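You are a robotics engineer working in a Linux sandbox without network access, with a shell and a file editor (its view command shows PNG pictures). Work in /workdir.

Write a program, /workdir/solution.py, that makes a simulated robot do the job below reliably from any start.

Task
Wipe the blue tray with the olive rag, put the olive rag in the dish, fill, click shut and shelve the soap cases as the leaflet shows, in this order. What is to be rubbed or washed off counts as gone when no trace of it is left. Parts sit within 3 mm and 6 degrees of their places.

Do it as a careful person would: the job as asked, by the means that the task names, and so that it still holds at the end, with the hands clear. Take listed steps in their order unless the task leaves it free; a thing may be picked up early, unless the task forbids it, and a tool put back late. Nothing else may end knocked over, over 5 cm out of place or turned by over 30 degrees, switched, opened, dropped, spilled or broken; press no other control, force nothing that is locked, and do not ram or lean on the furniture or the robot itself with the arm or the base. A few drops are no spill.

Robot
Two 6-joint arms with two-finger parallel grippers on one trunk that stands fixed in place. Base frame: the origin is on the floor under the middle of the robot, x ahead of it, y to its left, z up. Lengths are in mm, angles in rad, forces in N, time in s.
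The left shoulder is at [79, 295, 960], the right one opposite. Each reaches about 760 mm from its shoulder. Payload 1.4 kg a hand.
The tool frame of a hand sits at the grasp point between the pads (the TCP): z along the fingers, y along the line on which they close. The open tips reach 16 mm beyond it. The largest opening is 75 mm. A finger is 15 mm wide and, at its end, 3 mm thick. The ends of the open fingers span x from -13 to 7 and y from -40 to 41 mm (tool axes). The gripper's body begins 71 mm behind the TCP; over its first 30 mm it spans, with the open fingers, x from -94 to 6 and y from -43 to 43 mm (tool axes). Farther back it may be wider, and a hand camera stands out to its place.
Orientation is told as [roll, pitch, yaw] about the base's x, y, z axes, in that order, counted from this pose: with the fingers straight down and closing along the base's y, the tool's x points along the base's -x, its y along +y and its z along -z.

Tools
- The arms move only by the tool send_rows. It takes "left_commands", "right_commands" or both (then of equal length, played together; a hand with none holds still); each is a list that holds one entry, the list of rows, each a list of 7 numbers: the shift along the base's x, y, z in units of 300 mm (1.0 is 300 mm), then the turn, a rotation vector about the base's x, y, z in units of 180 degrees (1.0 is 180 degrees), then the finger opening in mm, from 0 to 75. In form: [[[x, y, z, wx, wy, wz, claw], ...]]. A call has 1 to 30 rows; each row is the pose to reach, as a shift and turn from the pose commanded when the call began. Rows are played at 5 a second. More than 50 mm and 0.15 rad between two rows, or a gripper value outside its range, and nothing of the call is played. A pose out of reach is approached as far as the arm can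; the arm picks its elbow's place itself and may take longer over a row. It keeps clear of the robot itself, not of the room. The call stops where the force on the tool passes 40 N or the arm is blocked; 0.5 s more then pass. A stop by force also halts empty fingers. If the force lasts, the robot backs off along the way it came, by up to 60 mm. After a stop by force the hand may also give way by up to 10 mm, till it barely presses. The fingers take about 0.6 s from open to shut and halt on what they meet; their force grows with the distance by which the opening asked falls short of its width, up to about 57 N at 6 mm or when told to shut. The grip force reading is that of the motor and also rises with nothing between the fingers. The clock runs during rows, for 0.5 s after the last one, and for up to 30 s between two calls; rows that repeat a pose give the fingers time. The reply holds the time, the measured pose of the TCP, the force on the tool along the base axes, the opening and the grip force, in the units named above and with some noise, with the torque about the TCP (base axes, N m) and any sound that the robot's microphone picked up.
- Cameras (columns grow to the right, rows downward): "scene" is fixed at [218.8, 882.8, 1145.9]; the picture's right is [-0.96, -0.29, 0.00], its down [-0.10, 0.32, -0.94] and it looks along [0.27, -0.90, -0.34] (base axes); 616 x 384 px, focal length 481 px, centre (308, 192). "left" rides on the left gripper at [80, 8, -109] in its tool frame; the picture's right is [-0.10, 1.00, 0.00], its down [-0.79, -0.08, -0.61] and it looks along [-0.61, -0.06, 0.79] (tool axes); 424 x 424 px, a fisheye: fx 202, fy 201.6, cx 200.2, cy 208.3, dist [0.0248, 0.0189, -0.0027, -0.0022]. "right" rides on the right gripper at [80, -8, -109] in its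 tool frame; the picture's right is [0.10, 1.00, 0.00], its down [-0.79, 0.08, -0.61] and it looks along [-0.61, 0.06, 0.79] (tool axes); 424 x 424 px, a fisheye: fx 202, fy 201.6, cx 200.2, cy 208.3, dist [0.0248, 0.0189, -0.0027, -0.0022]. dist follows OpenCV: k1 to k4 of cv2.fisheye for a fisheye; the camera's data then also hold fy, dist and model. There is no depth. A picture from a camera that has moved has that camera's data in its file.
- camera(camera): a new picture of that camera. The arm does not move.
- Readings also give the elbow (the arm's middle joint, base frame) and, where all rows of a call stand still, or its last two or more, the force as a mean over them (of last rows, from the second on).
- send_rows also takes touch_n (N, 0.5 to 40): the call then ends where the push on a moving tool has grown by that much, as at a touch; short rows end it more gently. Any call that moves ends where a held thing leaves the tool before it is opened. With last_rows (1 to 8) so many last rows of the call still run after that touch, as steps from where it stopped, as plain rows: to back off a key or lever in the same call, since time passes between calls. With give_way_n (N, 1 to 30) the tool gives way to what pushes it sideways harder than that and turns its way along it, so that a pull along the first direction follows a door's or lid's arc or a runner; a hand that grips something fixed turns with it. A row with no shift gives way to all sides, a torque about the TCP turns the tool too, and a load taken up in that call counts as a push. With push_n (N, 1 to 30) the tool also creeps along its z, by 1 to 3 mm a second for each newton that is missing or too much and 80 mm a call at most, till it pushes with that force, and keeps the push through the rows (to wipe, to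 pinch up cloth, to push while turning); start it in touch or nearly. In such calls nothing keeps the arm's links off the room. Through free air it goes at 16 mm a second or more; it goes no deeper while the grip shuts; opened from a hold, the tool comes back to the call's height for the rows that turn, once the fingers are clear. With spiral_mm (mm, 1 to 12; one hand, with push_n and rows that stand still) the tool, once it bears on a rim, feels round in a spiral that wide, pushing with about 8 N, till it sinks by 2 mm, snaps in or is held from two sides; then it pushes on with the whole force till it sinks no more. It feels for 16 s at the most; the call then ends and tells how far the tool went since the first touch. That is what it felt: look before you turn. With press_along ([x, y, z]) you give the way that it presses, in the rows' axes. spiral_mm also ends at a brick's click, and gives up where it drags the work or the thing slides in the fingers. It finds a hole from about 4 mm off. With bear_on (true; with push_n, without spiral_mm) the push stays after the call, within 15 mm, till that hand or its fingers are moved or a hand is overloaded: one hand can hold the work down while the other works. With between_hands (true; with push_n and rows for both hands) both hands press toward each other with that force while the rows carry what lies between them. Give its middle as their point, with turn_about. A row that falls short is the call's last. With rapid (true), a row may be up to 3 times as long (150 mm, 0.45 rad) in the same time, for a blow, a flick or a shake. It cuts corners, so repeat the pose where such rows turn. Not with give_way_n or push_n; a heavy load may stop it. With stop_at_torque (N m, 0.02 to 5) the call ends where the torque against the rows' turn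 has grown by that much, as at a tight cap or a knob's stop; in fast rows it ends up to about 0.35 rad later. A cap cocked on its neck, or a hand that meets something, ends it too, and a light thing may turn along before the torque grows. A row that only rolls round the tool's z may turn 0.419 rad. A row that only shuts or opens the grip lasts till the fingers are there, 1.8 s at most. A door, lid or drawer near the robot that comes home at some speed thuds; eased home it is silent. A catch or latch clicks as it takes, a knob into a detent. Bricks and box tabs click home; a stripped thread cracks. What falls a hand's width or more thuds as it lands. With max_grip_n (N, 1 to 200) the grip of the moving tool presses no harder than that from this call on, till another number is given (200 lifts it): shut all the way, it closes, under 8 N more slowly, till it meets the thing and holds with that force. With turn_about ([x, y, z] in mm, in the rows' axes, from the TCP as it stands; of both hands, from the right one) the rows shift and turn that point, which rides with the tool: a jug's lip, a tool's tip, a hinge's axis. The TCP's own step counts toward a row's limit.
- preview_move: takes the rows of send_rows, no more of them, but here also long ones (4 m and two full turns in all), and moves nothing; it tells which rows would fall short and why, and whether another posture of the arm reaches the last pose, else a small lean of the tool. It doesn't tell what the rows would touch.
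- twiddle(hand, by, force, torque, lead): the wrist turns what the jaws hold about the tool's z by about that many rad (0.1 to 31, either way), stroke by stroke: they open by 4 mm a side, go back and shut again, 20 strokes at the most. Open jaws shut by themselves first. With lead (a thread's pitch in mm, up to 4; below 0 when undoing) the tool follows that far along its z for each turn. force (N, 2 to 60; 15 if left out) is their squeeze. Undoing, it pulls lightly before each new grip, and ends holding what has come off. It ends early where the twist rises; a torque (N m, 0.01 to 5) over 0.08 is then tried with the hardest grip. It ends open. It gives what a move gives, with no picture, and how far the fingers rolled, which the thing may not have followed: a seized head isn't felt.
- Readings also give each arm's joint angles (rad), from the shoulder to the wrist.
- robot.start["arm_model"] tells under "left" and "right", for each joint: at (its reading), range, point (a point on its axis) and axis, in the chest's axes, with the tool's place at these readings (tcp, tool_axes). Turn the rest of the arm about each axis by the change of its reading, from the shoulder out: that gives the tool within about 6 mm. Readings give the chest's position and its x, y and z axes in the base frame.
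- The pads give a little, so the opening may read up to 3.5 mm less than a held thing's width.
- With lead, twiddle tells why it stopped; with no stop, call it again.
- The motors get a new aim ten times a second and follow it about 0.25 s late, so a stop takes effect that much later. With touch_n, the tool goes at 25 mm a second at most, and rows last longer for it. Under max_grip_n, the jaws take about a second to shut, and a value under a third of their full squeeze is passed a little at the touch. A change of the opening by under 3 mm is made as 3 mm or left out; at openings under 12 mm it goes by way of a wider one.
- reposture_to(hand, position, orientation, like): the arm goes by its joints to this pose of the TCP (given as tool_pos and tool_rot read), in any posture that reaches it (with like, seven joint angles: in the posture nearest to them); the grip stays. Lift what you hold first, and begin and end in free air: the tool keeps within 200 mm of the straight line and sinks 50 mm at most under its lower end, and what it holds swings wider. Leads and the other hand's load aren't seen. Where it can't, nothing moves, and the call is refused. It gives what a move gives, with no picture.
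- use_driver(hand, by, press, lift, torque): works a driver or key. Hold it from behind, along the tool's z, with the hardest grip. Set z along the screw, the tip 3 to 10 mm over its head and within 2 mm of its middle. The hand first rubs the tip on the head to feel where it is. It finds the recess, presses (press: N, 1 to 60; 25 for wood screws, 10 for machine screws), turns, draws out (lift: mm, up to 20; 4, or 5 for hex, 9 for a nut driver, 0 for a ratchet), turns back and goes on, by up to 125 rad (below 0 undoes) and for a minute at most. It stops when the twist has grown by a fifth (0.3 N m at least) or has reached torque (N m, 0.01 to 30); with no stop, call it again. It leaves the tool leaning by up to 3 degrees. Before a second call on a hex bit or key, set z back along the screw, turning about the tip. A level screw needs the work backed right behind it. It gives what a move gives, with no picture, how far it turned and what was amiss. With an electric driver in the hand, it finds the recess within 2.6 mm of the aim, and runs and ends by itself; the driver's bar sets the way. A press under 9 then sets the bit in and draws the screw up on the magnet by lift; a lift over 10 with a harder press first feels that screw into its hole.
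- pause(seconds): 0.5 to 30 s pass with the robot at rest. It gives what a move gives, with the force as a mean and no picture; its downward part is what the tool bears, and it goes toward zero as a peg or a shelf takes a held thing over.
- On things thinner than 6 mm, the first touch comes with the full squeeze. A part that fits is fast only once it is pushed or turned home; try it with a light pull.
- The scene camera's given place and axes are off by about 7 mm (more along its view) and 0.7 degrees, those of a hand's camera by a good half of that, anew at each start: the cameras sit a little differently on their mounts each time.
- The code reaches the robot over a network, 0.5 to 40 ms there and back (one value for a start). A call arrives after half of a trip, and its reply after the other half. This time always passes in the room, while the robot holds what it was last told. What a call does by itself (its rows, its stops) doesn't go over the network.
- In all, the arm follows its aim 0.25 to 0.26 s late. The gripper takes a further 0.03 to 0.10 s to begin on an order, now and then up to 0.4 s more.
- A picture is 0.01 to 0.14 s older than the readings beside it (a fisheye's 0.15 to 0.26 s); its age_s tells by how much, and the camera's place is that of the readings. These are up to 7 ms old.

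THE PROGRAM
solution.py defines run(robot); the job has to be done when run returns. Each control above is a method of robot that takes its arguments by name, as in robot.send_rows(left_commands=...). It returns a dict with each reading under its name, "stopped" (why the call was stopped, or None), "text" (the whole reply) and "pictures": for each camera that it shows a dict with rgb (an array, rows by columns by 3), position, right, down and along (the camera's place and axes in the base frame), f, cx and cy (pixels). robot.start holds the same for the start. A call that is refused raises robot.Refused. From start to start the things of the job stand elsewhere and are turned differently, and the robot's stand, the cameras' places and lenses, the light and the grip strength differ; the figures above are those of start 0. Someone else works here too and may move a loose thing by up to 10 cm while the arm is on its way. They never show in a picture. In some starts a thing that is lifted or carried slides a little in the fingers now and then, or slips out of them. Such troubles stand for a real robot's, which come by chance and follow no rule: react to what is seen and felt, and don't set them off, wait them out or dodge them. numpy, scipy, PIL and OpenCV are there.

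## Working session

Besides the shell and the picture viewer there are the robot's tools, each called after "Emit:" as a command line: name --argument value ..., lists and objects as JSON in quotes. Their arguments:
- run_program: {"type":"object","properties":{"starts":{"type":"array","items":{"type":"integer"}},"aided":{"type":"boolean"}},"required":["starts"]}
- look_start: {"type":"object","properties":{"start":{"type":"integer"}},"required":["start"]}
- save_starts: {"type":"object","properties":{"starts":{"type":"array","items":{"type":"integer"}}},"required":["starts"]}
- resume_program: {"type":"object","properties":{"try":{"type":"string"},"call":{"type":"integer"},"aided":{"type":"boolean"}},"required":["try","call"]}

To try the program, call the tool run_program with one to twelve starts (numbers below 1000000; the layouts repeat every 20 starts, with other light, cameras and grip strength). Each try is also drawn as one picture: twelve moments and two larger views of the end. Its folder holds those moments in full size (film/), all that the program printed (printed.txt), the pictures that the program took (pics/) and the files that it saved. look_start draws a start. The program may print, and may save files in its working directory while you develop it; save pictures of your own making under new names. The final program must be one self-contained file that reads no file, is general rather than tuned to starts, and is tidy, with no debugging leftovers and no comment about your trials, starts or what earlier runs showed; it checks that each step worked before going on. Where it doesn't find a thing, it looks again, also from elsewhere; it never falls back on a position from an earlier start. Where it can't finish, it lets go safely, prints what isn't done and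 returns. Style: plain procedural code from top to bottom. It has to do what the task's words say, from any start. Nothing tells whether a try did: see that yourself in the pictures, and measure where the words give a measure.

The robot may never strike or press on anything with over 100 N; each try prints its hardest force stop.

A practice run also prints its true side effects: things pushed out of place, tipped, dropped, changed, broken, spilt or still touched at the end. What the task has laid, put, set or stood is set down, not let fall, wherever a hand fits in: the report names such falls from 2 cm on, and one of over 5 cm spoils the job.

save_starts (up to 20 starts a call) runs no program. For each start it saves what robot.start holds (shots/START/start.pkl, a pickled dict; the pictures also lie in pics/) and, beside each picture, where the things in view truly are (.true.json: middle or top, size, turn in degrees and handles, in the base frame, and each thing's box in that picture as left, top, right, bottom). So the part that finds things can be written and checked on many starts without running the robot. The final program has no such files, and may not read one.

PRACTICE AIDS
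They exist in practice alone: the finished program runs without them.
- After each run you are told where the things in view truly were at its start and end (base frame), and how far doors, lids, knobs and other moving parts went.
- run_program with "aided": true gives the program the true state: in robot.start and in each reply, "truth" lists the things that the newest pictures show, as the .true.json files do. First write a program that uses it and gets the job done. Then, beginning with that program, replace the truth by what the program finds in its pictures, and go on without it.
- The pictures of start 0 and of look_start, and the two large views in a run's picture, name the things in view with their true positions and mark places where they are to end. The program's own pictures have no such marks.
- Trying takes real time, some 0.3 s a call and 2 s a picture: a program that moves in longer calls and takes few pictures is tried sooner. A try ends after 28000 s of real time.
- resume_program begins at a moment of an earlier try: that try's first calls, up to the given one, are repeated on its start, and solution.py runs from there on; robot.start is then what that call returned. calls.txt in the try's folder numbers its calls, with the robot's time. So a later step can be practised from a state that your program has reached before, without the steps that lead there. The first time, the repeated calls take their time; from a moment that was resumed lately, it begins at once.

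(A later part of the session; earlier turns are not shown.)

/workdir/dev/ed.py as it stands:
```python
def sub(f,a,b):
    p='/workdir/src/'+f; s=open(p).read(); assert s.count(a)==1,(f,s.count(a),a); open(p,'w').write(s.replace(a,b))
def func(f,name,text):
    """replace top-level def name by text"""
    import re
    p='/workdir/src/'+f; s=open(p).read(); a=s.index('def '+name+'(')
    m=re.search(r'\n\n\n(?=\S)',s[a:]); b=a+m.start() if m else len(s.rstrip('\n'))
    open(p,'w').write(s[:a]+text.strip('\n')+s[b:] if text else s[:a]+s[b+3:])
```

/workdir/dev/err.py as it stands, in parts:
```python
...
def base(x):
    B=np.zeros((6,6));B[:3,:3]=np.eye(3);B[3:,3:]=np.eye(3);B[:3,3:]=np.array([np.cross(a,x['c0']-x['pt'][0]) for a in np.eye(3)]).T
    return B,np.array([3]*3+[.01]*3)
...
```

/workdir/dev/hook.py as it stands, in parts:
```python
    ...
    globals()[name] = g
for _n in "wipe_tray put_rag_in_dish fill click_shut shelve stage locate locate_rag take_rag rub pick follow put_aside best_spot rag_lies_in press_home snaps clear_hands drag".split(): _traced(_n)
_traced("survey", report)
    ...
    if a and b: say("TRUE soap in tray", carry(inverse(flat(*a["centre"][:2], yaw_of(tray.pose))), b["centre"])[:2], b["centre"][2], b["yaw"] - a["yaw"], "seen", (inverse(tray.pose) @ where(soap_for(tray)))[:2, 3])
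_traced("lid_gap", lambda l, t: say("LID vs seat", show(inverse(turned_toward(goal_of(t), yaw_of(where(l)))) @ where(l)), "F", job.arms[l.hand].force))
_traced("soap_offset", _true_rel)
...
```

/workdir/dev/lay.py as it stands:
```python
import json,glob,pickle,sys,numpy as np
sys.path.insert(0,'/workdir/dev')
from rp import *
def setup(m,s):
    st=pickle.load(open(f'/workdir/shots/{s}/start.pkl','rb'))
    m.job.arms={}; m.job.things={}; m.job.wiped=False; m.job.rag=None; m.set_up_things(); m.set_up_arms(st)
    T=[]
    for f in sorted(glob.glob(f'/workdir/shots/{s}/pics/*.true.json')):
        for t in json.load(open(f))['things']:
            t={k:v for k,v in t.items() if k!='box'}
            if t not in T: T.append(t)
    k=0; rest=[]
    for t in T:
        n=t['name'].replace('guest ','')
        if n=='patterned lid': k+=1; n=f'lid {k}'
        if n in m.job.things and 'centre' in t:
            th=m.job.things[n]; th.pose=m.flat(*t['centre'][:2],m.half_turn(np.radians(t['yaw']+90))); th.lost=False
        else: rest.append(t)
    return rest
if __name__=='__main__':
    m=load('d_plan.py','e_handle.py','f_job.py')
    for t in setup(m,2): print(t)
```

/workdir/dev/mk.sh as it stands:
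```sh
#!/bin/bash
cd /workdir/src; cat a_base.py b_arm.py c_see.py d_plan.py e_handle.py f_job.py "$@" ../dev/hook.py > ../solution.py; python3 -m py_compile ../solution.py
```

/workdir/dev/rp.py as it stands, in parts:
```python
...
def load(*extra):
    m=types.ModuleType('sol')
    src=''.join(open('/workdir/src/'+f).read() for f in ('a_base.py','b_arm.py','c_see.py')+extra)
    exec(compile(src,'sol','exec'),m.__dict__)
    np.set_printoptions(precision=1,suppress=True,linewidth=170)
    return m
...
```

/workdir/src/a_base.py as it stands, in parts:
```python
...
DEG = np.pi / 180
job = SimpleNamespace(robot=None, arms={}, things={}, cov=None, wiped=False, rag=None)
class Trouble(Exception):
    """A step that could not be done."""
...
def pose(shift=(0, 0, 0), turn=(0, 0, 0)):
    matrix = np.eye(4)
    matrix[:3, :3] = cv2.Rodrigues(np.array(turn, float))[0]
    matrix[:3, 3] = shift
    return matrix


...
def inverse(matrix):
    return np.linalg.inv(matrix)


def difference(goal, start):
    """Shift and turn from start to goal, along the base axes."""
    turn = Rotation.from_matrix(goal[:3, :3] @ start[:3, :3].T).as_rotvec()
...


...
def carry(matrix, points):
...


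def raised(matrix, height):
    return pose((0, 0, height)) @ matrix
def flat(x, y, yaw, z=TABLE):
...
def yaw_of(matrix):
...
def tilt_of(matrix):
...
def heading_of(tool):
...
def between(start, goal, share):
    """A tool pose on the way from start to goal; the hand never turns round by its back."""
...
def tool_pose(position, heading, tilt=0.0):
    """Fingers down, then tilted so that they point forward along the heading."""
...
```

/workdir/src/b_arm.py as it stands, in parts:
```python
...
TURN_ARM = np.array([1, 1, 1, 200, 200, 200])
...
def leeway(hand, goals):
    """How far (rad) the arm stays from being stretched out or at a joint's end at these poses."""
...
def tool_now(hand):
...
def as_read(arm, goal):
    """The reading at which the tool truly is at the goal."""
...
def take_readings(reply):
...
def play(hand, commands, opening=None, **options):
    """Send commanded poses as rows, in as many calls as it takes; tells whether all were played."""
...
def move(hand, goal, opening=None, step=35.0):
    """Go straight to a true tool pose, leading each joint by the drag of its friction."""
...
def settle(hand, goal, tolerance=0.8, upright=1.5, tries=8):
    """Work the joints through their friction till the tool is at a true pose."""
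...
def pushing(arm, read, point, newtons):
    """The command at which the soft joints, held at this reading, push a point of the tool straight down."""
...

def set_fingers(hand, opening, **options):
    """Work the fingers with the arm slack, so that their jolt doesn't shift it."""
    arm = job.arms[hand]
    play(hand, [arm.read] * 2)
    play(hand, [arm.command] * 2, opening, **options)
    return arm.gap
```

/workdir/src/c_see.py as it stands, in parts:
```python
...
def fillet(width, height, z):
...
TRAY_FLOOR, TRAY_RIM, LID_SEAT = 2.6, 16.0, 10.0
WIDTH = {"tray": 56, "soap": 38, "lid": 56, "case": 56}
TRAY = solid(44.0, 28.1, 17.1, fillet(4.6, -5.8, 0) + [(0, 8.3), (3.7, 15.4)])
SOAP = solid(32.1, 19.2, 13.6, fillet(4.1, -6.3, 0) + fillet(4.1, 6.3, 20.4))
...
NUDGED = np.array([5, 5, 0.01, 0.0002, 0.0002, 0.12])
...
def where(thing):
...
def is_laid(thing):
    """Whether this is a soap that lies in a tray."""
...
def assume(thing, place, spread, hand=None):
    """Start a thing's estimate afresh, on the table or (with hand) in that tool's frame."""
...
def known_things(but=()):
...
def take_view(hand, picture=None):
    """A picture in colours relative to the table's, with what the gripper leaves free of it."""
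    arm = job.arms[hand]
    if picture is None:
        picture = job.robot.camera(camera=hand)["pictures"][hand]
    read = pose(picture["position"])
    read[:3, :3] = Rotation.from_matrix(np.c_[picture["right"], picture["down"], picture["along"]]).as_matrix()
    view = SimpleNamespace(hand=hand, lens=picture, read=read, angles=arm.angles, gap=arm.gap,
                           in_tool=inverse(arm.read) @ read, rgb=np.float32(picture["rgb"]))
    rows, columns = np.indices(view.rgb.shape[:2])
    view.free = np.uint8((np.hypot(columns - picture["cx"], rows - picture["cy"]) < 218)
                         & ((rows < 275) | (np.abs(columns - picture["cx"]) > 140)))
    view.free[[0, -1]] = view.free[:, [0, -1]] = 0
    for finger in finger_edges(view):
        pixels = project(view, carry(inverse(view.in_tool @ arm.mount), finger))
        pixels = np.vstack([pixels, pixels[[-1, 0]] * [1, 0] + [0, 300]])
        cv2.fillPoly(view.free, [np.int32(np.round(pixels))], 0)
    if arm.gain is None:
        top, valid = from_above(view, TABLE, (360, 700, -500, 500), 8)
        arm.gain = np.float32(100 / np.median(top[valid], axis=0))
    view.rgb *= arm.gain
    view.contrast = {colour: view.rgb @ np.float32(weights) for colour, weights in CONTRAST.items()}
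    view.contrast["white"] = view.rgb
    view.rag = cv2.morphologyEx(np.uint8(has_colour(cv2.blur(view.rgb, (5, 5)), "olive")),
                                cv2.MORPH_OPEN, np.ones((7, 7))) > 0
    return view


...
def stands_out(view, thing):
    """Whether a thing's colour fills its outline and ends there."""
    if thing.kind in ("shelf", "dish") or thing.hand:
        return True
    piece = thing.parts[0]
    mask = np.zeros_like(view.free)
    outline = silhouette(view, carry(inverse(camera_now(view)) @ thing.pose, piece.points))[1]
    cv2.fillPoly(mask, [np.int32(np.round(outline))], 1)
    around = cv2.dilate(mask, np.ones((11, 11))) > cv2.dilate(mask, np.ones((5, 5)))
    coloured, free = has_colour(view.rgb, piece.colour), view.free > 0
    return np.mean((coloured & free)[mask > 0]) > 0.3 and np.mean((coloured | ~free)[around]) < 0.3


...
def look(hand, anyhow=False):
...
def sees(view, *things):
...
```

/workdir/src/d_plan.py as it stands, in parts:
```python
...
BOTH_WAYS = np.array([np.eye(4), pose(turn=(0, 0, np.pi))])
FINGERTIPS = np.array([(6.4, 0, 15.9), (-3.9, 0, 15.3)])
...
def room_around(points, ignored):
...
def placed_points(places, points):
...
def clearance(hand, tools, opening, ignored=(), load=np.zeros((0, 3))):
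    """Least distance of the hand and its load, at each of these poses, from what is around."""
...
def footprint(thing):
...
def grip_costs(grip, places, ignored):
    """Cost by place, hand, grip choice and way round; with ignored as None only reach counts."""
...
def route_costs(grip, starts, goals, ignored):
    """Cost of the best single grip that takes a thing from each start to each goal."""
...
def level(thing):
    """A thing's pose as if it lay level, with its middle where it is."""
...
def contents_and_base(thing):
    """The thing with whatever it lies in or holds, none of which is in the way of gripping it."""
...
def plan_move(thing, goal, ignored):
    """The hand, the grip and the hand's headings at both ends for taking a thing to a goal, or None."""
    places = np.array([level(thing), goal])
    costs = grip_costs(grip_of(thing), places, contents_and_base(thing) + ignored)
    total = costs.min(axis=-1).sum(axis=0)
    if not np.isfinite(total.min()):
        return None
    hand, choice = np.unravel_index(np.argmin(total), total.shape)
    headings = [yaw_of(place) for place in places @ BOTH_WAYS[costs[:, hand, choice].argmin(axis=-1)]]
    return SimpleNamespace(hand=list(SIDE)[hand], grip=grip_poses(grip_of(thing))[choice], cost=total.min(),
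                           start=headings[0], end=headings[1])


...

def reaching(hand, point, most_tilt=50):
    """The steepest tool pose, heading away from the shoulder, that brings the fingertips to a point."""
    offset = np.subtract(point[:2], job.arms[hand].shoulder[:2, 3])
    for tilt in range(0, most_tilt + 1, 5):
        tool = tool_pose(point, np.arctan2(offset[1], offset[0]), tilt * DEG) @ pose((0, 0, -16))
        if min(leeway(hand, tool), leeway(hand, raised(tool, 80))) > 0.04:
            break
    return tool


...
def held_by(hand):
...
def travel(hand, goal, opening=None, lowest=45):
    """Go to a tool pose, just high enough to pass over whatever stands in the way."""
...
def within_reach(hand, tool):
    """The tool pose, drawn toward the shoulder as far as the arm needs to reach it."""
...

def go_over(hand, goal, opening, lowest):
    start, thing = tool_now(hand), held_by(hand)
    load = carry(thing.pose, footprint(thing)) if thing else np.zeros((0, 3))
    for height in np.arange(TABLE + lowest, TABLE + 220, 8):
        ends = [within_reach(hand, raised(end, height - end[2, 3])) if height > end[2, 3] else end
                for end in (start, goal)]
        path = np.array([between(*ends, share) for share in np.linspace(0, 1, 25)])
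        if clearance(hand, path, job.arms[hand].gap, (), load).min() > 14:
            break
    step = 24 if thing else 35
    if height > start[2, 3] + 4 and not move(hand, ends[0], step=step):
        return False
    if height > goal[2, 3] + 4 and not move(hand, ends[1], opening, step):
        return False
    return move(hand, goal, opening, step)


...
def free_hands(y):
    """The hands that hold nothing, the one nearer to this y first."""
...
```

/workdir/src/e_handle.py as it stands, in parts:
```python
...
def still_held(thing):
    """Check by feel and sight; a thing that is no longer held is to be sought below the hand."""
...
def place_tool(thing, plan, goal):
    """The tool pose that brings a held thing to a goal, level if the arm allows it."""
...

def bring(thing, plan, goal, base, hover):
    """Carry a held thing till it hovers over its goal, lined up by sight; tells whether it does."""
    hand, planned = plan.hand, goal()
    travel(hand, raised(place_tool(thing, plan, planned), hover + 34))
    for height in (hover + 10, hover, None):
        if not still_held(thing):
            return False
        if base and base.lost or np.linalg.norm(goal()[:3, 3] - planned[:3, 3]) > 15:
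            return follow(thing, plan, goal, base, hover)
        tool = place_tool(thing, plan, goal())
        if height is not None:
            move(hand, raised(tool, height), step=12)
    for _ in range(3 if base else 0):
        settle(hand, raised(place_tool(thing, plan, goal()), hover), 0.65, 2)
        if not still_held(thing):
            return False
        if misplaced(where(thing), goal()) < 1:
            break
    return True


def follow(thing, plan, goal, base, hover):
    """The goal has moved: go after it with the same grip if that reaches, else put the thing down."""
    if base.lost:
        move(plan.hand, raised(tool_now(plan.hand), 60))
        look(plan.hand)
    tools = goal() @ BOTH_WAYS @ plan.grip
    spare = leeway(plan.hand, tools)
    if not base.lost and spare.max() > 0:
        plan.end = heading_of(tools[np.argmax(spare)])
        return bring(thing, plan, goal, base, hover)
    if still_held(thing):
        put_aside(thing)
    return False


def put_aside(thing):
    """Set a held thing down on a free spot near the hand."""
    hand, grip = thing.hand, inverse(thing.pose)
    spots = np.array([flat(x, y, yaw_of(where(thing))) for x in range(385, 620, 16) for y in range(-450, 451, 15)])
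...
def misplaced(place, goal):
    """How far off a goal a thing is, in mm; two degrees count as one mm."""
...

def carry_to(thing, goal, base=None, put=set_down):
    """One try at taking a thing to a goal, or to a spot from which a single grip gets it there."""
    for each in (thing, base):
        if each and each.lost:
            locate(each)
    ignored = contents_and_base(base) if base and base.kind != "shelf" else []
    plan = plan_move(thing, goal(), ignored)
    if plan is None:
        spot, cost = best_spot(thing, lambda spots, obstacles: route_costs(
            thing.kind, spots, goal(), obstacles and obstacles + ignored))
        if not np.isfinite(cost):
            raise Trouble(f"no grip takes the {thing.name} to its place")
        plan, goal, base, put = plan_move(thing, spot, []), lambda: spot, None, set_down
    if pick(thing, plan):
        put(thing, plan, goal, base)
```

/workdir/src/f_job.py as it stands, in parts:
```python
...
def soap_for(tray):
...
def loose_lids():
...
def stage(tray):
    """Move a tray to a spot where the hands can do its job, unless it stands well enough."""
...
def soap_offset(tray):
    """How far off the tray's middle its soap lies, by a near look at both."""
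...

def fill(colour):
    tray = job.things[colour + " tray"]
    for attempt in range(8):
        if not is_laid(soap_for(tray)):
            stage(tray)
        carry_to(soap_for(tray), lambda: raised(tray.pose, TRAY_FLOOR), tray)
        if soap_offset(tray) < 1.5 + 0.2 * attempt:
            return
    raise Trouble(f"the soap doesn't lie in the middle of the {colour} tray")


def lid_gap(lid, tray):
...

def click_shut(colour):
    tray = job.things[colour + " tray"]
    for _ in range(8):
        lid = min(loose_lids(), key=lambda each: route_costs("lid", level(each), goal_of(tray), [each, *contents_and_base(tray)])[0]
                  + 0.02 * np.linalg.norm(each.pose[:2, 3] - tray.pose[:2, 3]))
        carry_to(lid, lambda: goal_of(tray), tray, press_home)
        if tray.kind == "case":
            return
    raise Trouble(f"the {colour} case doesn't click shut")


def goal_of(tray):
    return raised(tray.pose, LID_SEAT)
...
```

```bash
cd /workdir; for d in runs/010* runs/014*; do echo $d $(grep -m1 " shelf \[" $d/trace.txt | sed 's/  */ /g'); done; cat > /tmp/a.py <<'E'
import sys; sys.path.insert(0,'/workdir/dev')
from lay import *
m=load('d_plan.py','e_handle.py','f_job.py')
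for s in range(20):
    rest=setup(m,s)
    print(s,' '.join(f"{t.name[0]}{t.name.split()[-1][0]}({t.pose[0,3]:.0f},{t.pose[1,3]:.0f},{np.degrees(m.yaw_of(t.pose)):.0f})" for t in m.known_things()), [ (t['name'][0],)+tuple(map(int,t.get('centre',t.get('top'))[:2])) for t in rest])
E
python3 /tmp/a.py
```

```text
runs/010_start0 20 shelf [606.3 2.2 740. -0. 0. -0.1]
runs/010_start1 20 shelf [607.3 43.9 740. -0. -0. 3.1]
runs/010_start2 20 shelf [602.1 -18.5 740. -0. -0. -0.5]
runs/010_start3 22 shelf [590.9 79.1 740. -0. -0. 6.9]
runs/010_start4 20 shelf [599. 69.4 740. -0. 0. 6.1]
runs/010_start7 20 shelf [585.4 -28.4 740. -0. -0. -2.2]
runs/014_start0 20 shelf [604.5 -2.2 740. -0. -0. 0.2]
runs/014_start1 20 shelf [607.7 43.9 740. -0. -0. 3.1]
runs/014_start2 20 shelf [602. -20.5 740. -0. -0. -0.6]
0 bt(434,10,-23) ws(545,-314,13) l1(405,-124,5) pt(492,117,-35) ys(555,-438,10) l2(435,-215,-8) gt(474,217,9) ps(633,-234,22) l3(417,-332,32) [('o', 446, 371), ('d', 653, 313), ('e', 653, 313)]
1 bt(454,15,12) ws(558,-254,19) l1(452,-78,11) pt(460,157,-5) ys(634,-328,-26) l2(411,-197,-10) gt(398,266,-3) ps(679,-237,35) l3(483,-357,-9) [('o', 423, 409), ('d', 633, 404), ('e', 633, 404)]
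2 bt(415,-54,5) ws(512,-326,28) l1(536,-226,-17) pt(432,107,-13) ys(603,-386,-29) l2(412,-191,-12) gt(394,195,-4) ps(712,-242,-21) l3(401,-355,-20) [('o', 440, 357), ('d', 642, 324)]
3 bt(394,49,-10) ws(650,-244,-13) l1(419,-46,5) pt(427,161,4) ys(537,-211,-5) l2(399,-150,30) gt(435,313,24) ps(649,-124,8) l3(415,-247,9) [('o', 372, 436), ('d', 635, 442)]
4 bt(459,45,-17) ws(647,-280,37) l1(425,-85,28) pt(462,163,-3) ys(475,-342,-13) l2(427,-182,8) gt(387,310,12) ps(558,-207,39) l3(430,-266,-3) [('o', 397, 425), ('d', 638, 438), ('e', 638, 438)]
5 bt(468,-78,-37) ws(509,-308,-3) l1(394,-182,-26) pt(474,30,3) ys(582,-417,-29) l2(483,-399,-1) gt(429,175,21) ps(677,-375,23) l3(474,-480,-8) [('o', 471, 307), ('d', 689, 274)]
6 bt(472,-85,25) ws(599,-428,-8) l1(460,-188,16) pt(444,50,18) ys(490,-388,-50) l2(427,-283,-3) gt(451,187,10) ps(673,-324,9) l3(372,-376,4) [('o', 482, 317), ('d', 643, 232)]
7 bt(406,-32,44) ws(499,-277,-12) l1(394,-171,11) pt(490,92,2) ys(528,-452,4) l2(386,-260,-1) gt(403,211,-5) ps(682,-257,-22) l3(365,-362,5) [('o', 437, 338), ('d', 610, 286), ('e', 610, 286)]
8 bt(452,34,3) ws(543,-240,7) l1(393,-58,8) pt(393,115,18) ys(505,-384,-4) l2(419,-159,-13) gt(471,252,-31) ps(679,-258,4) l3(409,-269,-12) [('o', 425, 389), ('d', 655, 377)]
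9 bt(408,-45,9) ws(495,-240,-9) l1(438,-145,2) pt(365,121,-10) ys(503,-433,-17) l2(366,-238,-12) gt(390,226,-28) ps(689,-239,21) l3(350,-355,-7) [('o', 429, 370), ('d', 603, 334), ('e', 603, 334)]
10 bt(412,59,11) ws(646,-296,9) l1(424,-79,10) pt(429,160,-8) ys(508,-371,12) l2(482,-165,0) gt(406,251,6) ps(644,-201,7) l3(486,-254,8) [('o', 397, 415), ('d', 603, 418), ('e', 603, 418)]
11 bt(469,32,-8) ws(606,-340,16) l1(404,-132,-9) pt(424,138,-4) ys(522,-405,0) l2(385,-220,2) gt(417,234,28) ps(605,-268,-3) l3(494,-227,-12) [('o', 466, 374), ('d', 656, 344)]
12 bt(444,20,34) ws(541,-236,5) l1(456,-78,13) pt(376,124,23) ys(606,-364,23) l2(393,-199,10) gt(409,282,0) ps(550,-155,32) l3(430,-318,19) [('o', 399, 406), ('d', 594, 394), ('e', 594, 394)]
13 bt(456,-32,10) ws(522,-288,18) l1(426,-116,-7) pt(484,80,22) ys(509,-416,-41) l2(406,-231,-5) gt(378,188,6) ps(614,-188,-20) l3(401,-320,-7) [('o', 438, 380), ('d', 684, 363)]
14 bt(439,-6,34) ws(549,-276,18) l1(469,-141,-6) pt(468,127,-21) ys(614,-367,-12) l2(403,-221,-2) gt(533,249,-25) ps(641,-286,-1) l3(447,-370,-32) [('o', 455, 378), ('d', 723, 347)]
15 bt(435,-77,-5) ws(526,-322,-7) l1(437,-165,9) pt(466,27,-19) ys(501,-435,5) l2(419,-252,-12) gt(489,166,15) ps(615,-355,41) l3(407,-345,-17) [('o', 449, 333), ('d', 753, 245)]
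16 bt(477,-32,-31) ws(597,-382,-25) l1(488,-127,-2) pt(409,96,-3) ys(530,-276,-46) l2(386,-236,-11) gt(432,219,4) ps(675,-284,20) l3(395,-352,-40) [('o', 453, 353), ('d', 722, 252)]
17 bt(490,-32,-18) ws(533,-276,2) l1(413,-127,-5) pt(374,91,-6) ys(616,-386,4) l2(417,-243,-3) gt(378,212,43) ps(680,-278,-7) l3(388,-345,-5) [('o', 422, 363), ('d', 587, 314), ('e', 587, 314)]
18 bt(427,-58,0) ws(606,-390,11) l1(472,-144,-12) pt(413,57,-27) ys(493,-459,-14) l2(436,-248,19) gt(495,162,-1) ps(630,-310,24) l3(431,-380,-2) [('o', 469, 341), ('d', 757, 291)]
19 bt(379,-17,16) ws(505,-255,38) l1(428,-113,-17) pt(403,137,11) ys(512,-427,27) l2(383,-207,-1) gt(406,247,27) ps(647,-212,7) l3(360,-318,-12) [('o', 419, 381), ('d', 586, 330), ('e', 586, 330)]
```

Emit:
look_start --start 2

```text
time_s: 0.0
left_tool_pos: [305.7, 134.2, 997.9]
left_tool_rot: [-0.007, 0.001, 0.004]
left_contact_force: [0.1, -0.8, -0.4]
left_torque: [0.0, 0.02, -0.04]
left_finger_gap: 75.0
left_finger_force: 0.1
left_joint angles: [0.515, 0.236, 0.0, 1.491, 1.414, 1.564, 0.518]
left_elbow: [130.9, 260.0, 1217.0]
right_tool_pos: [266.7, -460.3, 978.7]
right_tool_rot: [-0.012, 0.002, -0.002]
right_contact_force: [0.4, 0.2, 0.3]
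right_torque: [-0.03, -0.01, 0.0]
right_finger_gap: 75.0
right_finger_force: 0.0
right_joint angles: [-0.562, 0.093, 0.0, 1.733, 1.311, 1.583, -0.56]
right_elbow: [98.0, -323.9, 1223.1]
chest position: [-0.0, 0.1, 960.0]
chest axes: [[1.0, -0.0004, 0.0], [0.0004, 1.0, 0.0], [0.0, 0.0, 1.0]]
pictures: runs/015_start2/pics/000_scene.png, runs/015_start2/pics/000_right.png, runs/015_start2/pics/000_left.png
```

View /workdir/runs/015_start2/pics/000_scene.png

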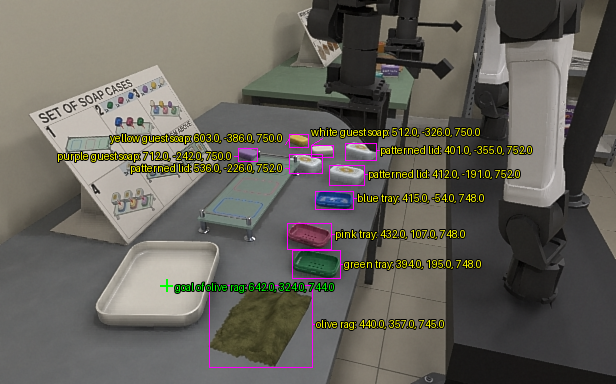

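```bash
cd /workdir; cp -r src /tmp/src_bak3; cat > /tmp/e1.py <<'E'
import sys; sys.path.insert(0,'/workdir/dev')
from ed import *
# 1 still picture
sub('c_see.py','''    if picture is None:
        picture = job.robot.camera(camera=hand)["pictures"][hand]
''','''    if picture is None:
        come_to_rest(hand)
        picture = job.robot.camera(camera=hand)["pictures"][hand]
''')
sub('b_arm.py','''def set_fingers(''','''def come_to_rest(hand):
    """Wait till the arm stands still, since a picture is older than the readings beside it."""
    arm = job.arms[hand]
    for _ in range(3):
        before = arm.read
        take_readings(job.robot.pause(seconds=0.5))
        if np.linalg.norm(difference(arm.read, before) * TURN_ARM) < 0.6:
            return


def set_fingers(''')
# 2 tray
sub('c_see.py','fillet(4.6, -5.8, 0) + [(0, 8.3), (3.7, 15.4)]','fillet(6, -6.8, 0.5) + [(0, 8.3), (3.2, 16)]')
sub('c_see.py','''    return np.mean((coloured & free)[mask > 0]) > 0.3 and np.mean((coloured | ~free)[around]) < 0.3''',
'''    return np.sum(coloured & free & mask) > 0.3 * mask.sum() and np.sum((coloured | ~free) & around) < 0.3 * around.sum()''')
# 3 drag
sub('d_plan.py','''def reaching(''','''def plan_drag(thing):
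    """The hand, the tool's pose on a thing's top and a free shift after which it can be gripped."""
    ignored, start = contents_and_base(thing), level(thing)
    shifts = np.array([pose((x, y, 0)) for x in range(-120, 91, 15) for y in range(-120, 121, 15)
                       if np.hypot(x, y) > 20 and start[0, 3] + x > 380])
    sweeps = np.linspace(np.eye(4), shifts, 9, axis=1)
    room = room_around(placed_points(sweeps @ start, footprint(thing)), ignored).min(axis=-1)
    costs = (grip_costs(thing.kind, shifts @ start, ignored).min(axis=(1, 2, 3))
             + 0.1 * np.linalg.norm(shifts[:, :3, 3], axis=1) + np.maximum(20 - room, 0).sum(axis=1))
    top = carry(start, (0, 0, TRAY_FLOOR if thing.kind == "tray" else thing.hull[:, 2].max()))
    tools = np.array([tool_pose(top, heading * DEG, tilt * DEG) @ pose(-FINGERTIPS[0])
                      for tilt in range(10, 61, 5) for heading in range(-70, 71, 5)])
    for best in np.argsort(costs)[:min(np.isfinite(costs).sum(), 15)]:
        paths = sweeps[best] @ tools[:, None]
        for hand in free_hands(top[1]):
            merit = np.minimum(np.minimum(150 * leeway(hand, paths), clearance(hand, paths, 14, ignored)), 12).min(axis=1)
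            if merit.max() > 1:
                return hand, paths[np.argmax(merit)]
    raise Trouble(f"no hand gets at the {thing.name}")


def reaching(''')
sub('e_handle.py','''def carry_to(''','''def drag(thing):
    """Draw a thing that no grip can take out into the open, with the fingertips on its top."""
    (hand, path), planned = plan_drag(thing), thing.pose
    arm = job.arms[hand]
    travel(hand, raised(path[0], 40), 75)
    if not sees(look(hand), thing) or misplaced(thing.pose, planned) > 12:
        return
    path = pose(thing.pose[:3, 3] - planned[:3, 3]) @ path
    move(hand, raised(path[0], 5), 14, step=8)
    commands = [pushing(arm, as_read(arm, tool), FINGERTIPS[0], 4) for tool in path]
    play(hand, [between(arm.command, commands[0], share) for share in (0.3, 0.6, 1)] + commands + commands[-1:])
    shift = (tool_now(hand) - path[0])[:3, 3] * [1, 1, 0]
    assume(thing, pose(shift) @ thing.pose, NUDGED)
    play(hand, [between(arm.command, raised(arm.read, 8), share) for share in (0.25, 0.5, 0.75, 1)])
    move(hand, raised(tool_now(hand), 45), 75, step=12)
    look(hand)


def carry_to(''')
sub('e_handle.py','''        if not np.isfinite(cost):
            raise Trouble(f"no grip takes the {thing.name} to its place")
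''','''        if not np.isfinite(cost):
            return drag(thing)
''')
# 5 peek / follow
func('e_handle.py','bring','''
def bring(thing, plan, goal, base, hover):
    """Carry a held thing till it hovers over its goal, lined up by sight; tells whether it does."""
    hand, planned = plan.hand, goal()
    stations = [(0, hover + 34), (0, hover + 10), (0, hover)]
    if thing.kind == "lid" and base:
        side = np.sign((inverse(place_tool(thing, plan, planned)) @ tool_now(hand))[1, 3] + 1e-6)
        stations[0] = (70 * side, hover + 24)
    for number, (aside, height) in enumerate(stations):
        tool = within_reach(hand, raised(place_tool(thing, plan, goal()), height) @ pose((0, aside, 0)))
        if number == 0:
            travel(hand, clear_above(hand, tool))
        else:
            move(hand, tool, step=12)
        if not still_held(thing):
            return False
        if base and base.lost or np.linalg.norm(goal()[:3, 3] - planned[:3, 3]) > 15:
            return follow(thing, plan, goal, base, hover)
    for _ in range(3 if base else 0):
        settle(hand, raised(place_tool(thing, plan, goal()), hover), 0.65, 2)
        if not still_held(thing):
            return False
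        if misplaced(where(thing), goal()) < 1:
            break
    return True
''')
func('e_handle.py','follow','''
def follow(thing, plan, goal, base, hover):
    """The goal has moved: go after it with the same grip if that serves, else put the thing down."""
    hand, above = plan.hand, raised(place_tool(thing, plan, goal()), 70)
    for aside in (90, -90):
        if base.lost:
            travel(hand, clear_above(hand, within_reach(hand, above @ pose((0, aside, 0)))))
            if not still_held(thing):
                return False
    tools = goal() @ BOTH_WAYS @ plan.grip
    ignored = contents_and_base(base) if base.kind == "tray" else []
    spare = np.minimum(100 * leeway(hand, tools), clearance(hand, tools, WIDTH[thing.kind] + 10, ignored) - 1)
    if not base.lost and spare.max() > 0 and plan.detours < 3:
        plan.end, plan.detours = heading_of(tools[np.argmax(spare)]), plan.detours + 1
        return bring(thing, plan, goal, base, hover)
    put_aside(thing)
    return False
''')
sub('d_plan.py','start=headings[0], end=headings[1])','start=headings[0], end=headings[1], detours=0)')
sub('d_plan.py','''def go_over(hand, goal, opening, lowest):
    start, thing = tool_now(hand), held_by(hand)
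    load = carry(thing.pose, footprint(thing)) if thing else np.zeros((0, 3))
''','''def load_of(hand):
    """Points on the underside of what a hand holds, in its tool frame."""
    thing = held_by(hand)
    return carry(thing.pose, footprint(thing)) if thing else np.zeros((0, 3))


def clear_above(hand, tool):
    """The tool pose, raised till the hand and its load keep clear of what is around."""
    while clearance(hand, tool, job.arms[hand].gap, (), load_of(hand)) < 14:
        tool = raised(tool, 4)
    return tool


def go_over(hand, goal, opening, lowest):
    start, load = tool_now(hand), load_of(hand)
''')
sub('d_plan.py','step = 24 if thing else 35','step = 24 if len(load) else 35')
# 4 click_shut
func('f_job.py','click_shut','''
def click_shut(colour):
    tray = job.things[colour + " tray"]
    for _ in range(8):
        if tray.lost or soap_for(tray).lost or misplaced(soap_for(tray).pose, tray.pose) > 2.7:
            fill(colour)
        stage(tray)
        carry_to(handiest_lid(tray), lambda: lid_seat(tray), tray, press_home)
        if tray.kind == "case":
            return
    raise Trouble(f"the {colour} case doesn't click shut")
''')
func('f_job.py','goal_of','')
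sub('f_job.py','''def click_shut(''','''def lid_seat(tray):
    return raised(tray.pose, LID_SEAT)


def handiest_lid(tray):
    lids = loose_lids()
    costs = [route_costs("lid", level(lid), lid_seat(tray), [lid, *contents_and_base(tray)])[0]
             + 0.02 * np.linalg.norm(lid.pose[:2, 3] - tray.pose[:2, 3]) for lid in lids]
    return lids[np.argmin(costs)]


def click_shut(''')
func('f_job.py','fill','''
def fill(colour):
    tray = job.things[colour + " tray"]
    for attempt in range(10):
        if soap_offset(tray) < min(1.3 + 0.2 * attempt, 2.6):
            return
        if not is_laid(soap_for(tray)):
            stage(tray)
        carry_to(soap_for(tray), lambda: raised(tray.pose, TRAY_FLOOR), tray)
    raise Trouble(f"the soap doesn't lie in the middle of the {colour} tray")
''')
E
python3 /tmp/e1.py; sed -i 's/goal_of(t)/lid_seat(t)/' dev/hook.py; dev/mk.sh; cat > /tmp/a.py <<'E'
import sys,time; sys.path.insert(0,'/workdir/dev')
from lay import *
m=load('d_plan.py','e_handle.py','f_job.py')
for s,sh in ((2,(602,-20,-.6)),(7,(585,-28,-2.2)),(3,(591,79,6.9))):
    rest=setup(m,s); m.job.things['shelf'].pose=m.flat(sh[0],sh[1],np.radians(sh[2]))
    th=m.job.things['purple soap']; t=time.time()
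    print(s,'grip',m.grip_costs('soap',th.pose,[th]).min())
    h,p=m.plan_drag(th); print(h,p[0][:3,3],p[-1][:3,3],np.degrees(m.heading_of(p[0])),180-np.degrees(m.tilt_of(p[0])),time.time()-t)
E
python3 /tmp/a.py
```

```text
2 grip inf
right [ 705.4 -243.2  776.2] [ 615.4 -273.2  776.2] 10.0 45.0 0.1638479232788086
7 grip 49.80565191713811
right [ 678.1 -256.7  777.1] [ 603.1 -271.7  777.1] -4.999999999999999 35.0 0.15256023406982422
3 grip 42.09956211879569
right [ 645.1 -123.7  777.1] [ 555.1 -138.7  777.1] -4.999999999999999 35.0 0.17419219017028809
```

```bash
cd /workdir; python3 - <<'E'
import sys; sys.path.insert(0,'/workdir/dev')
from ed import *
sub('f_job.py','''        if tray.lost or soap_for(tray).lost or misplaced(soap_for(tray).pose, tray.pose) > 2.7:
            fill(colour)
        stage(tray)
''','''        stage(tray)
        if soap_for(tray).lost or misplaced(soap_for(tray).pose, tray.pose) > 2.7:
            fill(colour)
''')
E
dev/mk.sh
```

```text
(no output)
```

Emit:
run_program --starts '[2,3,4,6,7,8,9,10]' --aided true

```text
start 2: the program ran to its end; ended at 1410 s after 1317 calls; force stops 1, the hardest at 40 N; side effects: none; picture: runs/016_start2/film.png
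truly, at the start (base frame, mm): olive rag middle [440.0, 357.0, 745.0], its own corners [[508.0, 432.0, 742.0], [497.0, 285.0, 745.0], [464.0, 280.0, 741.0], [493.0, 422.0, 756.0]], 54% lying open; blue tray middle [415.0, -54.0, 748.0], turned -85.0 degrees; dish top [642.0, 324.0, 744.0], turned -75.0 degrees; white guest soap middle [512.0, -326.0, 750.0], turned -62.0 degrees; pink tray middle [432.0, 107.0, 748.0], turned -103.0 degrees; yellow guest soap middle [603.0, -386.0, 750.0], turned -119.0 degrees; green tray middle [394.0, 195.0, 748.0], turned -94.0 degrees; purple guest soap middle [712.0, -242.0, 750.0], turned -111.0 degrees; patterned lid middle [536.0, -226.0, 752.0], turned -107.0 degrees; patterned lid middle [412.0, -191.0, 752.0], turned -102.0 degrees; patterned lid middle [401.0, -355.0, 752.0], turned -110.0 degrees
truly, at the end (base frame, mm): olive rag middle [651.0, 320.0, 751.0], its own corners [[712.0, 375.0, 772.0], [701.0, 248.0, 749.0], [666.0, 247.0, 745.0], [708.0, 374.0, 759.0]], 50% lying open; blue tray middle [601.0, 86.0, 784.0], turned -91.0 degrees; dish top [642.0, 324.0, 744.0], turned -75.0 degrees; pink tray middle [600.0, -18.0, 784.0], turned -91.0 degrees; green tray middle [597.0, -123.0, 784.0], turned -90.0 degrees; patterned lid middle [597.0, -123.0, 798.0], turned -90.0 degrees; patterned lid middle [601.0, 86.0, 798.0], turned -91.0 degrees; patterned lid middle [600.0, -18.0, 798.0], turned -91.0 degrees; enamel dish middle [642.0, 324.0, 754.0], turned -75.0 degrees
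The job is done.

start 3: the program ran to its end; ended at 222 s after 156 calls; force stops 0; side effects: olive rag is still touched; picture: runs/016_start3/film.png
truly, at the start (base frame, mm): olive rag middle [372.0, 436.0, 745.0], its own corners [[430.0, 518.0, 742.0], [437.0, 370.0, 745.0], [405.0, 362.0, 741.0], [417.0, 506.0, 756.0]], 54% lying open; blue tray middle [394.0, 49.0, 748.0], turned -100.0 degrees; dish top [635.0, 442.0, 744.0], turned -79.0 degrees; white guest soap middle [650.0, -244.0, 750.0], turned -103.0 degrees; pink tray middle [427.0, 161.0, 748.0], turned -86.0 degrees; yellow guest soap middle [537.0, -211.0, 750.0], turned -95.0 degrees; green tray middle [435.0, 313.0, 748.0], turned -66.0 degrees; purple guest soap middle [649.0, -124.0, 750.0], turned -82.0 degrees; patterned lid middle [419.0, -46.0, 752.0], turned -85.0 degrees; patterned lid middle [399.0, -150.0, 752.0], turned -60.0 degrees; patterned lid middle [415.0, -247.0, 752.0], turned -81.0 degrees
truly, at the end (base frame, mm): olive rag middle [292.0, 400.0, 907.0], its own corners [[375.0, 417.0, 898.0], [341.0, 381.0, 874.0], [309.0, 380.0, 874.0], [352.0, 429.0, 911.0]], 21% lying open; blue tray middle [394.0, 49.0, 748.0], turned -100.0 degrees; dish top [635.0, 442.0, 744.0], turned -79.0 degrees; white guest soap middle [650.0, -244.0, 750.0], turned -103.0 degrees; pink tray middle [427.0, 161.0, 748.0], turned -86.0 degrees; yellow guest soap middle [537.0, -211.0, 750.0], turned -95.0 degrees; green tray middle [435.0, 313.0, 748.0], turned -66.0 degrees; patterned lid middle [419.0, -46.0, 752.0], turned -85.0 degrees; patterned lid middle [399.0, -150.0, 752.0], turned -60.0 degrees; patterned lid middle [415.0, -247.0, 752.0], turned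 -81.0 degrees; enamel dish middle [635.0, 442.0, 754.0], turned -79.0 degrees
Stopped: traces are left in the blue tray. Not done: wipe the blue tray; put the olive rag in the dish; fill the blue case; fill the pink case; fill the green case; click the blue case shut; click the pink case shut; click the green case shut; shelve the blue case; shelve the pink case; shelve the green case.

start 4: the program ran to its end; ended at 1014 s after 897 calls; force stops 0; side effects: none; picture: runs/016_start4/film.png
truly, at the start (base frame, mm): olive rag middle [397.0, 425.0, 745.0], its own corners [[455.0, 508.0, 742.0], [463.0, 360.0, 745.0], [431.0, 352.0, 741.0], [442.0, 496.0, 756.0]], 54% lying open; blue tray middle [459.0, 45.0, 748.0], turned -107.0 degrees; dish top [638.0, 438.0, 744.0], turned -78.0 degrees; white guest soap middle [647.0, -280.0, 750.0], turned -53.0 degrees; pink tray middle [462.0, 163.0, 748.0], turned -93.0 degrees; yellow guest soap middle [475.0, -342.0, 750.0], turned -103.0 degrees; green tray middle [387.0, 310.0, 748.0], turned -78.0 degrees; purple guest soap middle [558.0, -207.0, 750.0], turned -51.0 degrees; patterned lid middle [425.0, -85.0, 752.0], turned -62.0 degrees; patterned lid middle [427.0, -182.0, 752.0], turned -82.0 degrees; patterned lid middle [430.0, -266.0, 752.0], turned -93.0 degrees; enamel dish middle [638.0, 438.0, 754.0], turned -78.0 degrees
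truly, at the end (base frame, mm): olive rag middle [648.0, 438.0, 752.0], its own corners [[705.0, 511.0, 761.0], [711.0, 380.0, 749.0], [676.0, 377.0, 762.0], [697.0, 501.0, 757.0]], 49% lying open; blue tray middle [589.0, 178.0, 784.0], turned -83.0 degrees; dish top [638.0, 438.0, 744.0], turned -78.0 degrees; pink tray middle [603.0, 73.0, 784.0], turned -83.0 degrees; green tray middle [613.0, -31.0, 784.0], turned -83.0 degrees; patterned lid middle [589.0, 178.0, 798.0], turned 97.0 degrees; patterned lid middle [603.0, 73.0, 798.0], turned -83.0 degrees; patterned lid middle [613.0, -31.0, 798.0], turned -83.0 degrees; enamel dish middle [638.0, 438.0, 754.0], turned -78.0 degrees
The job is done.

start 6: the program ran to its end; ended at 1291 s after 1183 calls; force stops 0; side effects: none; picture: runs/016_start6/film.png
truly, at the start (base frame, mm): olive rag middle [482.0, 317.0, 745.0], its own corners [[556.0, 386.0, 742.0], [533.0, 240.0, 745.0], [499.0, 238.0, 741.0], [541.0, 376.0, 756.0]], 54% lying open; blue tray middle [472.0, -85.0, 748.0], turned -65.0 degrees; dish top [643.0, 232.0, 744.0], turned -89.0 degrees; white guest soap middle [599.0, -428.0, 750.0], turned -98.0 degrees; pink tray middle [444.0, 50.0, 748.0], turned -72.0 degrees; yellow guest soap middle [490.0, -388.0, 750.0], turned -140.0 degrees; green tray middle [451.0, 187.0, 748.0], turned -80.0 degrees; purple guest soap middle [673.0, -324.0, 750.0], turned -81.0 degrees; patterned lid middle [460.0, -188.0, 752.0], turned -74.0 degrees; patterned lid middle [427.0, -283.0, 752.0], turned -93.0 degrees; patterned lid middle [372.0, -376.0, 752.0], turned -86.0 degrees
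truly, at the end (base frame, mm): olive rag middle [657.0, 225.0, 753.0], its own corners [[724.0, 271.0, 771.0], [690.0, 159.0, 762.0], [672.0, 152.0, 748.0], [719.0, 267.0, 760.0]], 46% lying open; blue tray middle [618.0, 34.0, 784.0], turned -95.0 degrees; dish top [643.0, 232.0, 744.0], turned -89.0 degrees; pink tray middle [609.0, -70.0, 784.0], turned -95.0 degrees; green tray middle [377.0, 119.0, 748.0], turned -60.0 degrees; patterned lid middle [618.0, 34.0, 798.0], turned -95.0 degrees; patterned lid middle [609.0, -70.0, 798.0], turned -95.0 degrees; patterned lid middle [377.0, 119.0, 762.0], turned -60.0 degrees; enamel dish middle [643.0, 232.0, 754.0], turned -89.0 degrees
Stopped: the pink case isn't in its place on the shelf. Not done: shelve the pink case; shelve the green case.

start 7: the program ran to its end; ended at 932 s after 669 calls; force stops 0; side effects: none; picture: runs/016_start7/film.png
truly, at the start (base frame, mm): olive rag middle [437.0, 338.0, 745.0], its own corners [[507.0, 410.0, 742.0], [491.0, 263.0, 745.0], [458.0, 260.0, 741.0], [492.0, 400.0, 756.0]], 54% lying open; blue tray middle [406.0, -32.0, 748.0], turned -46.0 degrees; dish top [610.0, 286.0, 744.0], turned -100.0 degrees; white guest soap middle [499.0, -277.0, 750.0], turned -102.0 degrees; pink tray middle [490.0, 92.0, 748.0], turned -88.0 degrees; yellow guest soap middle [528.0, -452.0, 750.0], turned -86.0 degrees; green tray middle [403.0, 211.0, 748.0], turned -95.0 degrees; purple guest soap middle [682.0, -257.0, 750.0], turned -112.0 degrees; patterned lid middle [394.0, -171.0, 752.0], turned -79.0 degrees; patterned lid middle [386.0, -260.0, 752.0], turned -91.0 degrees; patterned lid middle [365.0, -362.0, 752.0], turned -85.0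 degrees; enamel dish middle [610.0, 286.0, 754.0], turned -100.0 degrees
truly, at the end (base frame, mm): olive rag middle [621.0, 281.0, 751.0], its own corners [[700.0, 340.0, 746.0], [669.0, 209.0, 749.0], [634.0, 206.0, 750.0], [681.0, 335.0, 756.0]], 51% lying open; blue tray middle [403.0, -32.0, 748.0], turned -29.0 degrees; dish top [610.0, 286.0, 744.0], turned -100.0 degrees; pink tray middle [388.0, 86.0, 748.0], turned -75.0 degrees; green tray middle [495.0, -326.0, 748.0], turned -60.0 degrees; patterned lid middle [403.0, -32.0, 762.0], turned -29.0 degrees; patterned lid middle [388.0, 86.0, 762.0], turned -75.0 degrees; patterned lid middle [495.0, -326.0, 762.0], turned -59.0 degrees; enamel dish middle [610.0, 286.0, 754.0], turned -100.0 degrees
Stopped: the blue case isn't in its place on the shelf. Not done: shelve the blue case; shelve the pink case; shelve the green case.

start 8: the program ran to its end; ended at 931 s after 744 calls; force stops 0; side effects: none; picture: runs/016_start8/film.png
truly, at the start (base frame, mm): olive rag middle [425.0, 389.0, 745.0], its own corners [[488.0, 467.0, 742.0], [485.0, 319.0, 745.0], [453.0, 313.0, 741.0], [474.0, 455.0, 756.0]], 54% lying open; blue tray middle [452.0, 34.0, 748.0], turned -87.0 degrees; dish top [655.0, 377.0, 744.0], turned -116.0 degrees; white guest soap middle [543.0, -240.0, 750.0], turned -83.0 degrees; pink tray middle [393.0, 115.0, 748.0], turned -72.0 degrees; yellow guest soap middle [505.0, -384.0, 750.0], turned -94.0 degrees; green tray middle [471.0, 252.0, 748.0], turned -121.0 degrees; purple guest soap middle [679.0, -258.0, 750.0], turned -86.0 degrees; patterned lid middle [393.0, -58.0, 752.0], turned -82.0 degrees; patterned lid middle [419.0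, -159.0, 752.0], turned -103.0 degrees; patterned lid middle [409.0, -269.0, 752.0], turned -102.0 degrees
truly, at the end (base frame, mm): olive rag middle [669.0, 368.0, 753.0], its own corners [[754.0, 413.0, 750.0], [713.0, 312.0, 766.0], [685.0, 297.0, 745.0], [728.0, 420.0, 761.0]], 47% lying open; blue tray middle [590.0, 152.0, 784.0], turned -88.0 degrees; dish top [655.0, 377.0, 744.0], turned -116.0 degrees; pink tray middle [392.0, 114.0, 748.0], turned -72.0 degrees; green tray middle [379.0, -46.0, 748.0], turned -105.0 degrees; patterned lid middle [590.0, 152.0, 798.0], turned -87.0 degrees; patterned lid middle [392.0, 114.0, 762.0], turned -72.0 degrees; patterned lid middle [379.0, -46.0, 762.0], turned -106.0 degrees; enamel dish middle [655.0, 377.0, 754.0], turned -116.0 degrees
Stopped: the blue tray can't be found. Not done: shelve the blue case; shelve the pink case; shelve the green case.

start 9: the program ran to its end; ended at 982 s after 897 calls; force stops 0; side effects: none; picture: runs/016_start9/film.png
truly, at the start (base frame, mm): olive rag middle [429.0, 370.0, 745.0], its own corners [[499.0, 443.0, 742.0], [485.0, 296.0, 745.0], [452.0, 292.0, 741.0], [484.0, 433.0, 756.0]], 54% lying open; blue tray middle [408.0, -45.0, 748.0], turned -81.0 degrees; dish top [603.0, 334.0, 744.0], turned -93.0 degrees; white guest soap middle [495.0, -240.0, 750.0], turned -99.0 degrees; pink tray middle [365.0, 121.0, 748.0], turned -100.0 degrees; yellow guest soap middle [503.0, -433.0, 750.0], turned -107.0 degrees; green tray middle [390.0, 226.0, 748.0], turned -118.0 degrees; purple guest soap middle [689.0, -239.0, 750.0], turned -69.0 degrees; patterned lid middle [438.0, -145.0, 752.0], turned -88.0 degrees; patterned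 lid middle [366.0, -238.0, 752.0], turned -102.0 degrees; patterned lid middle [350.0, -355.0, 752.0], turned -97.0 degrees; enamel dish middle [603.0, 334.0, 754.0], turned -93.0 degrees
truly, at the end (base frame, mm): olive rag middle [615.0, 340.0, 752.0], its own corners [[687.0, 388.0, 766.0], [670.0, 289.0, 748.0], [634.0, 266.0, 751.0], [677.0, 385.0, 755.0]], 48% lying open; blue tray middle [583.0, 97.0, 784.0], turned -92.0 degrees; dish top [603.0, 334.0, 744.0], turned -93.0 degrees; pink tray middle [580.0, -9.0, 784.0], turned -91.0 degrees; green tray middle [575.0, -114.0, 784.0], turned -91.0 degrees; patterned lid middle [583.0, 97.0, 798.0], turned -92.0 degrees; patterned lid middle [580.0, -9.0, 798.0], turned -92.0 degrees; patterned lid middle [575.0, -114.0, 798.0], turned -92.0 degrees; enamel dish middle [603.0, 334.0, 754.0], turned -93.0 degrees
The job is done.

start 10: the program ran to its end; ended at 220 s after 151 calls; force stops 0; side effects: olive rag is still touched; picture: runs/016_start10/film.png
truly, at the start (base frame, mm): olive rag middle [397.0, 415.0, 745.0], its own corners [[458.0, 495.0, 742.0], [460.0, 347.0, 745.0], [427.0, 339.0, 741.0], [445.0, 483.0, 756.0]], 54% lying open; blue tray middle [412.0, 59.0, 748.0], turned -79.0 degrees; dish top [603.0, 418.0, 744.0], turned -62.0 degrees; white guest soap middle [646.0, -296.0, 750.0], turned -81.0 degrees; pink tray middle [429.0, 160.0, 748.0], turned -98.0 degrees; yellow guest soap middle [508.0, -371.0, 750.0], turned -78.0 degrees; green tray middle [406.0, 251.0, 748.0], turned -84.0 degrees; purple guest soap middle [644.0, -201.0, 750.0], turned -83.0 degrees; patterned lid middle [424.0, -79.0, 752.0], turned -80.0 degrees; patterned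 lid middle [482.0, -165.0, 752.0], turned -90.0 degrees; patterned lid middle [486.0, -254.0, 752.0], turned -82.0 degrees; enamel dish middle [603.0, 418.0, 754.0], turned -62.0 degrees
truly, at the end (base frame, mm): olive rag middle [307.0, 401.0, 912.0], its own corners [[388.0, 417.0, 899.0], [358.0, 387.0, 877.0], [327.0, 385.0, 876.0], [362.0, 434.0, 913.0]], 20% lying open; blue tray middle [412.0, 59.0, 748.0], turned -79.0 degrees; dish top [603.0, 418.0, 744.0], turned -62.0 degrees; white guest soap middle [646.0, -296.0, 750.0], turned -81.0 degrees; pink tray middle [429.0, 160.0, 748.0], turned -98.0 degrees; yellow guest soap middle [508.0, -371.0, 750.0], turned -78.0 degrees; green tray middle [406.0, 251.0, 748.0], turned -84.0 degrees; purple guest soap middle [644.0, -201.0, 750.0], turned -83.0 degrees; patterned lid middle [424.0, -79.0, 752.0], turned -80.0 degrees; patterned lid middle [482.0, -165.0, 752.0], turned -90.0 degrees; patterned lid middle [486.0, -254.0, 752.0], turned -82.0 degrees; enamel dish middle [603.0, 418.0, 754.0], turned -62.0 degrees
Stopped: traces are left in the blue tray. Not done: wipe the blue tray; put the olive rag in the dish; fill the blue case; fill the pink case; fill the green case; click the blue case shut; click the pink case shut; click the green case shut; shelve the blue case; shelve the pink case; shelve the green case.
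```

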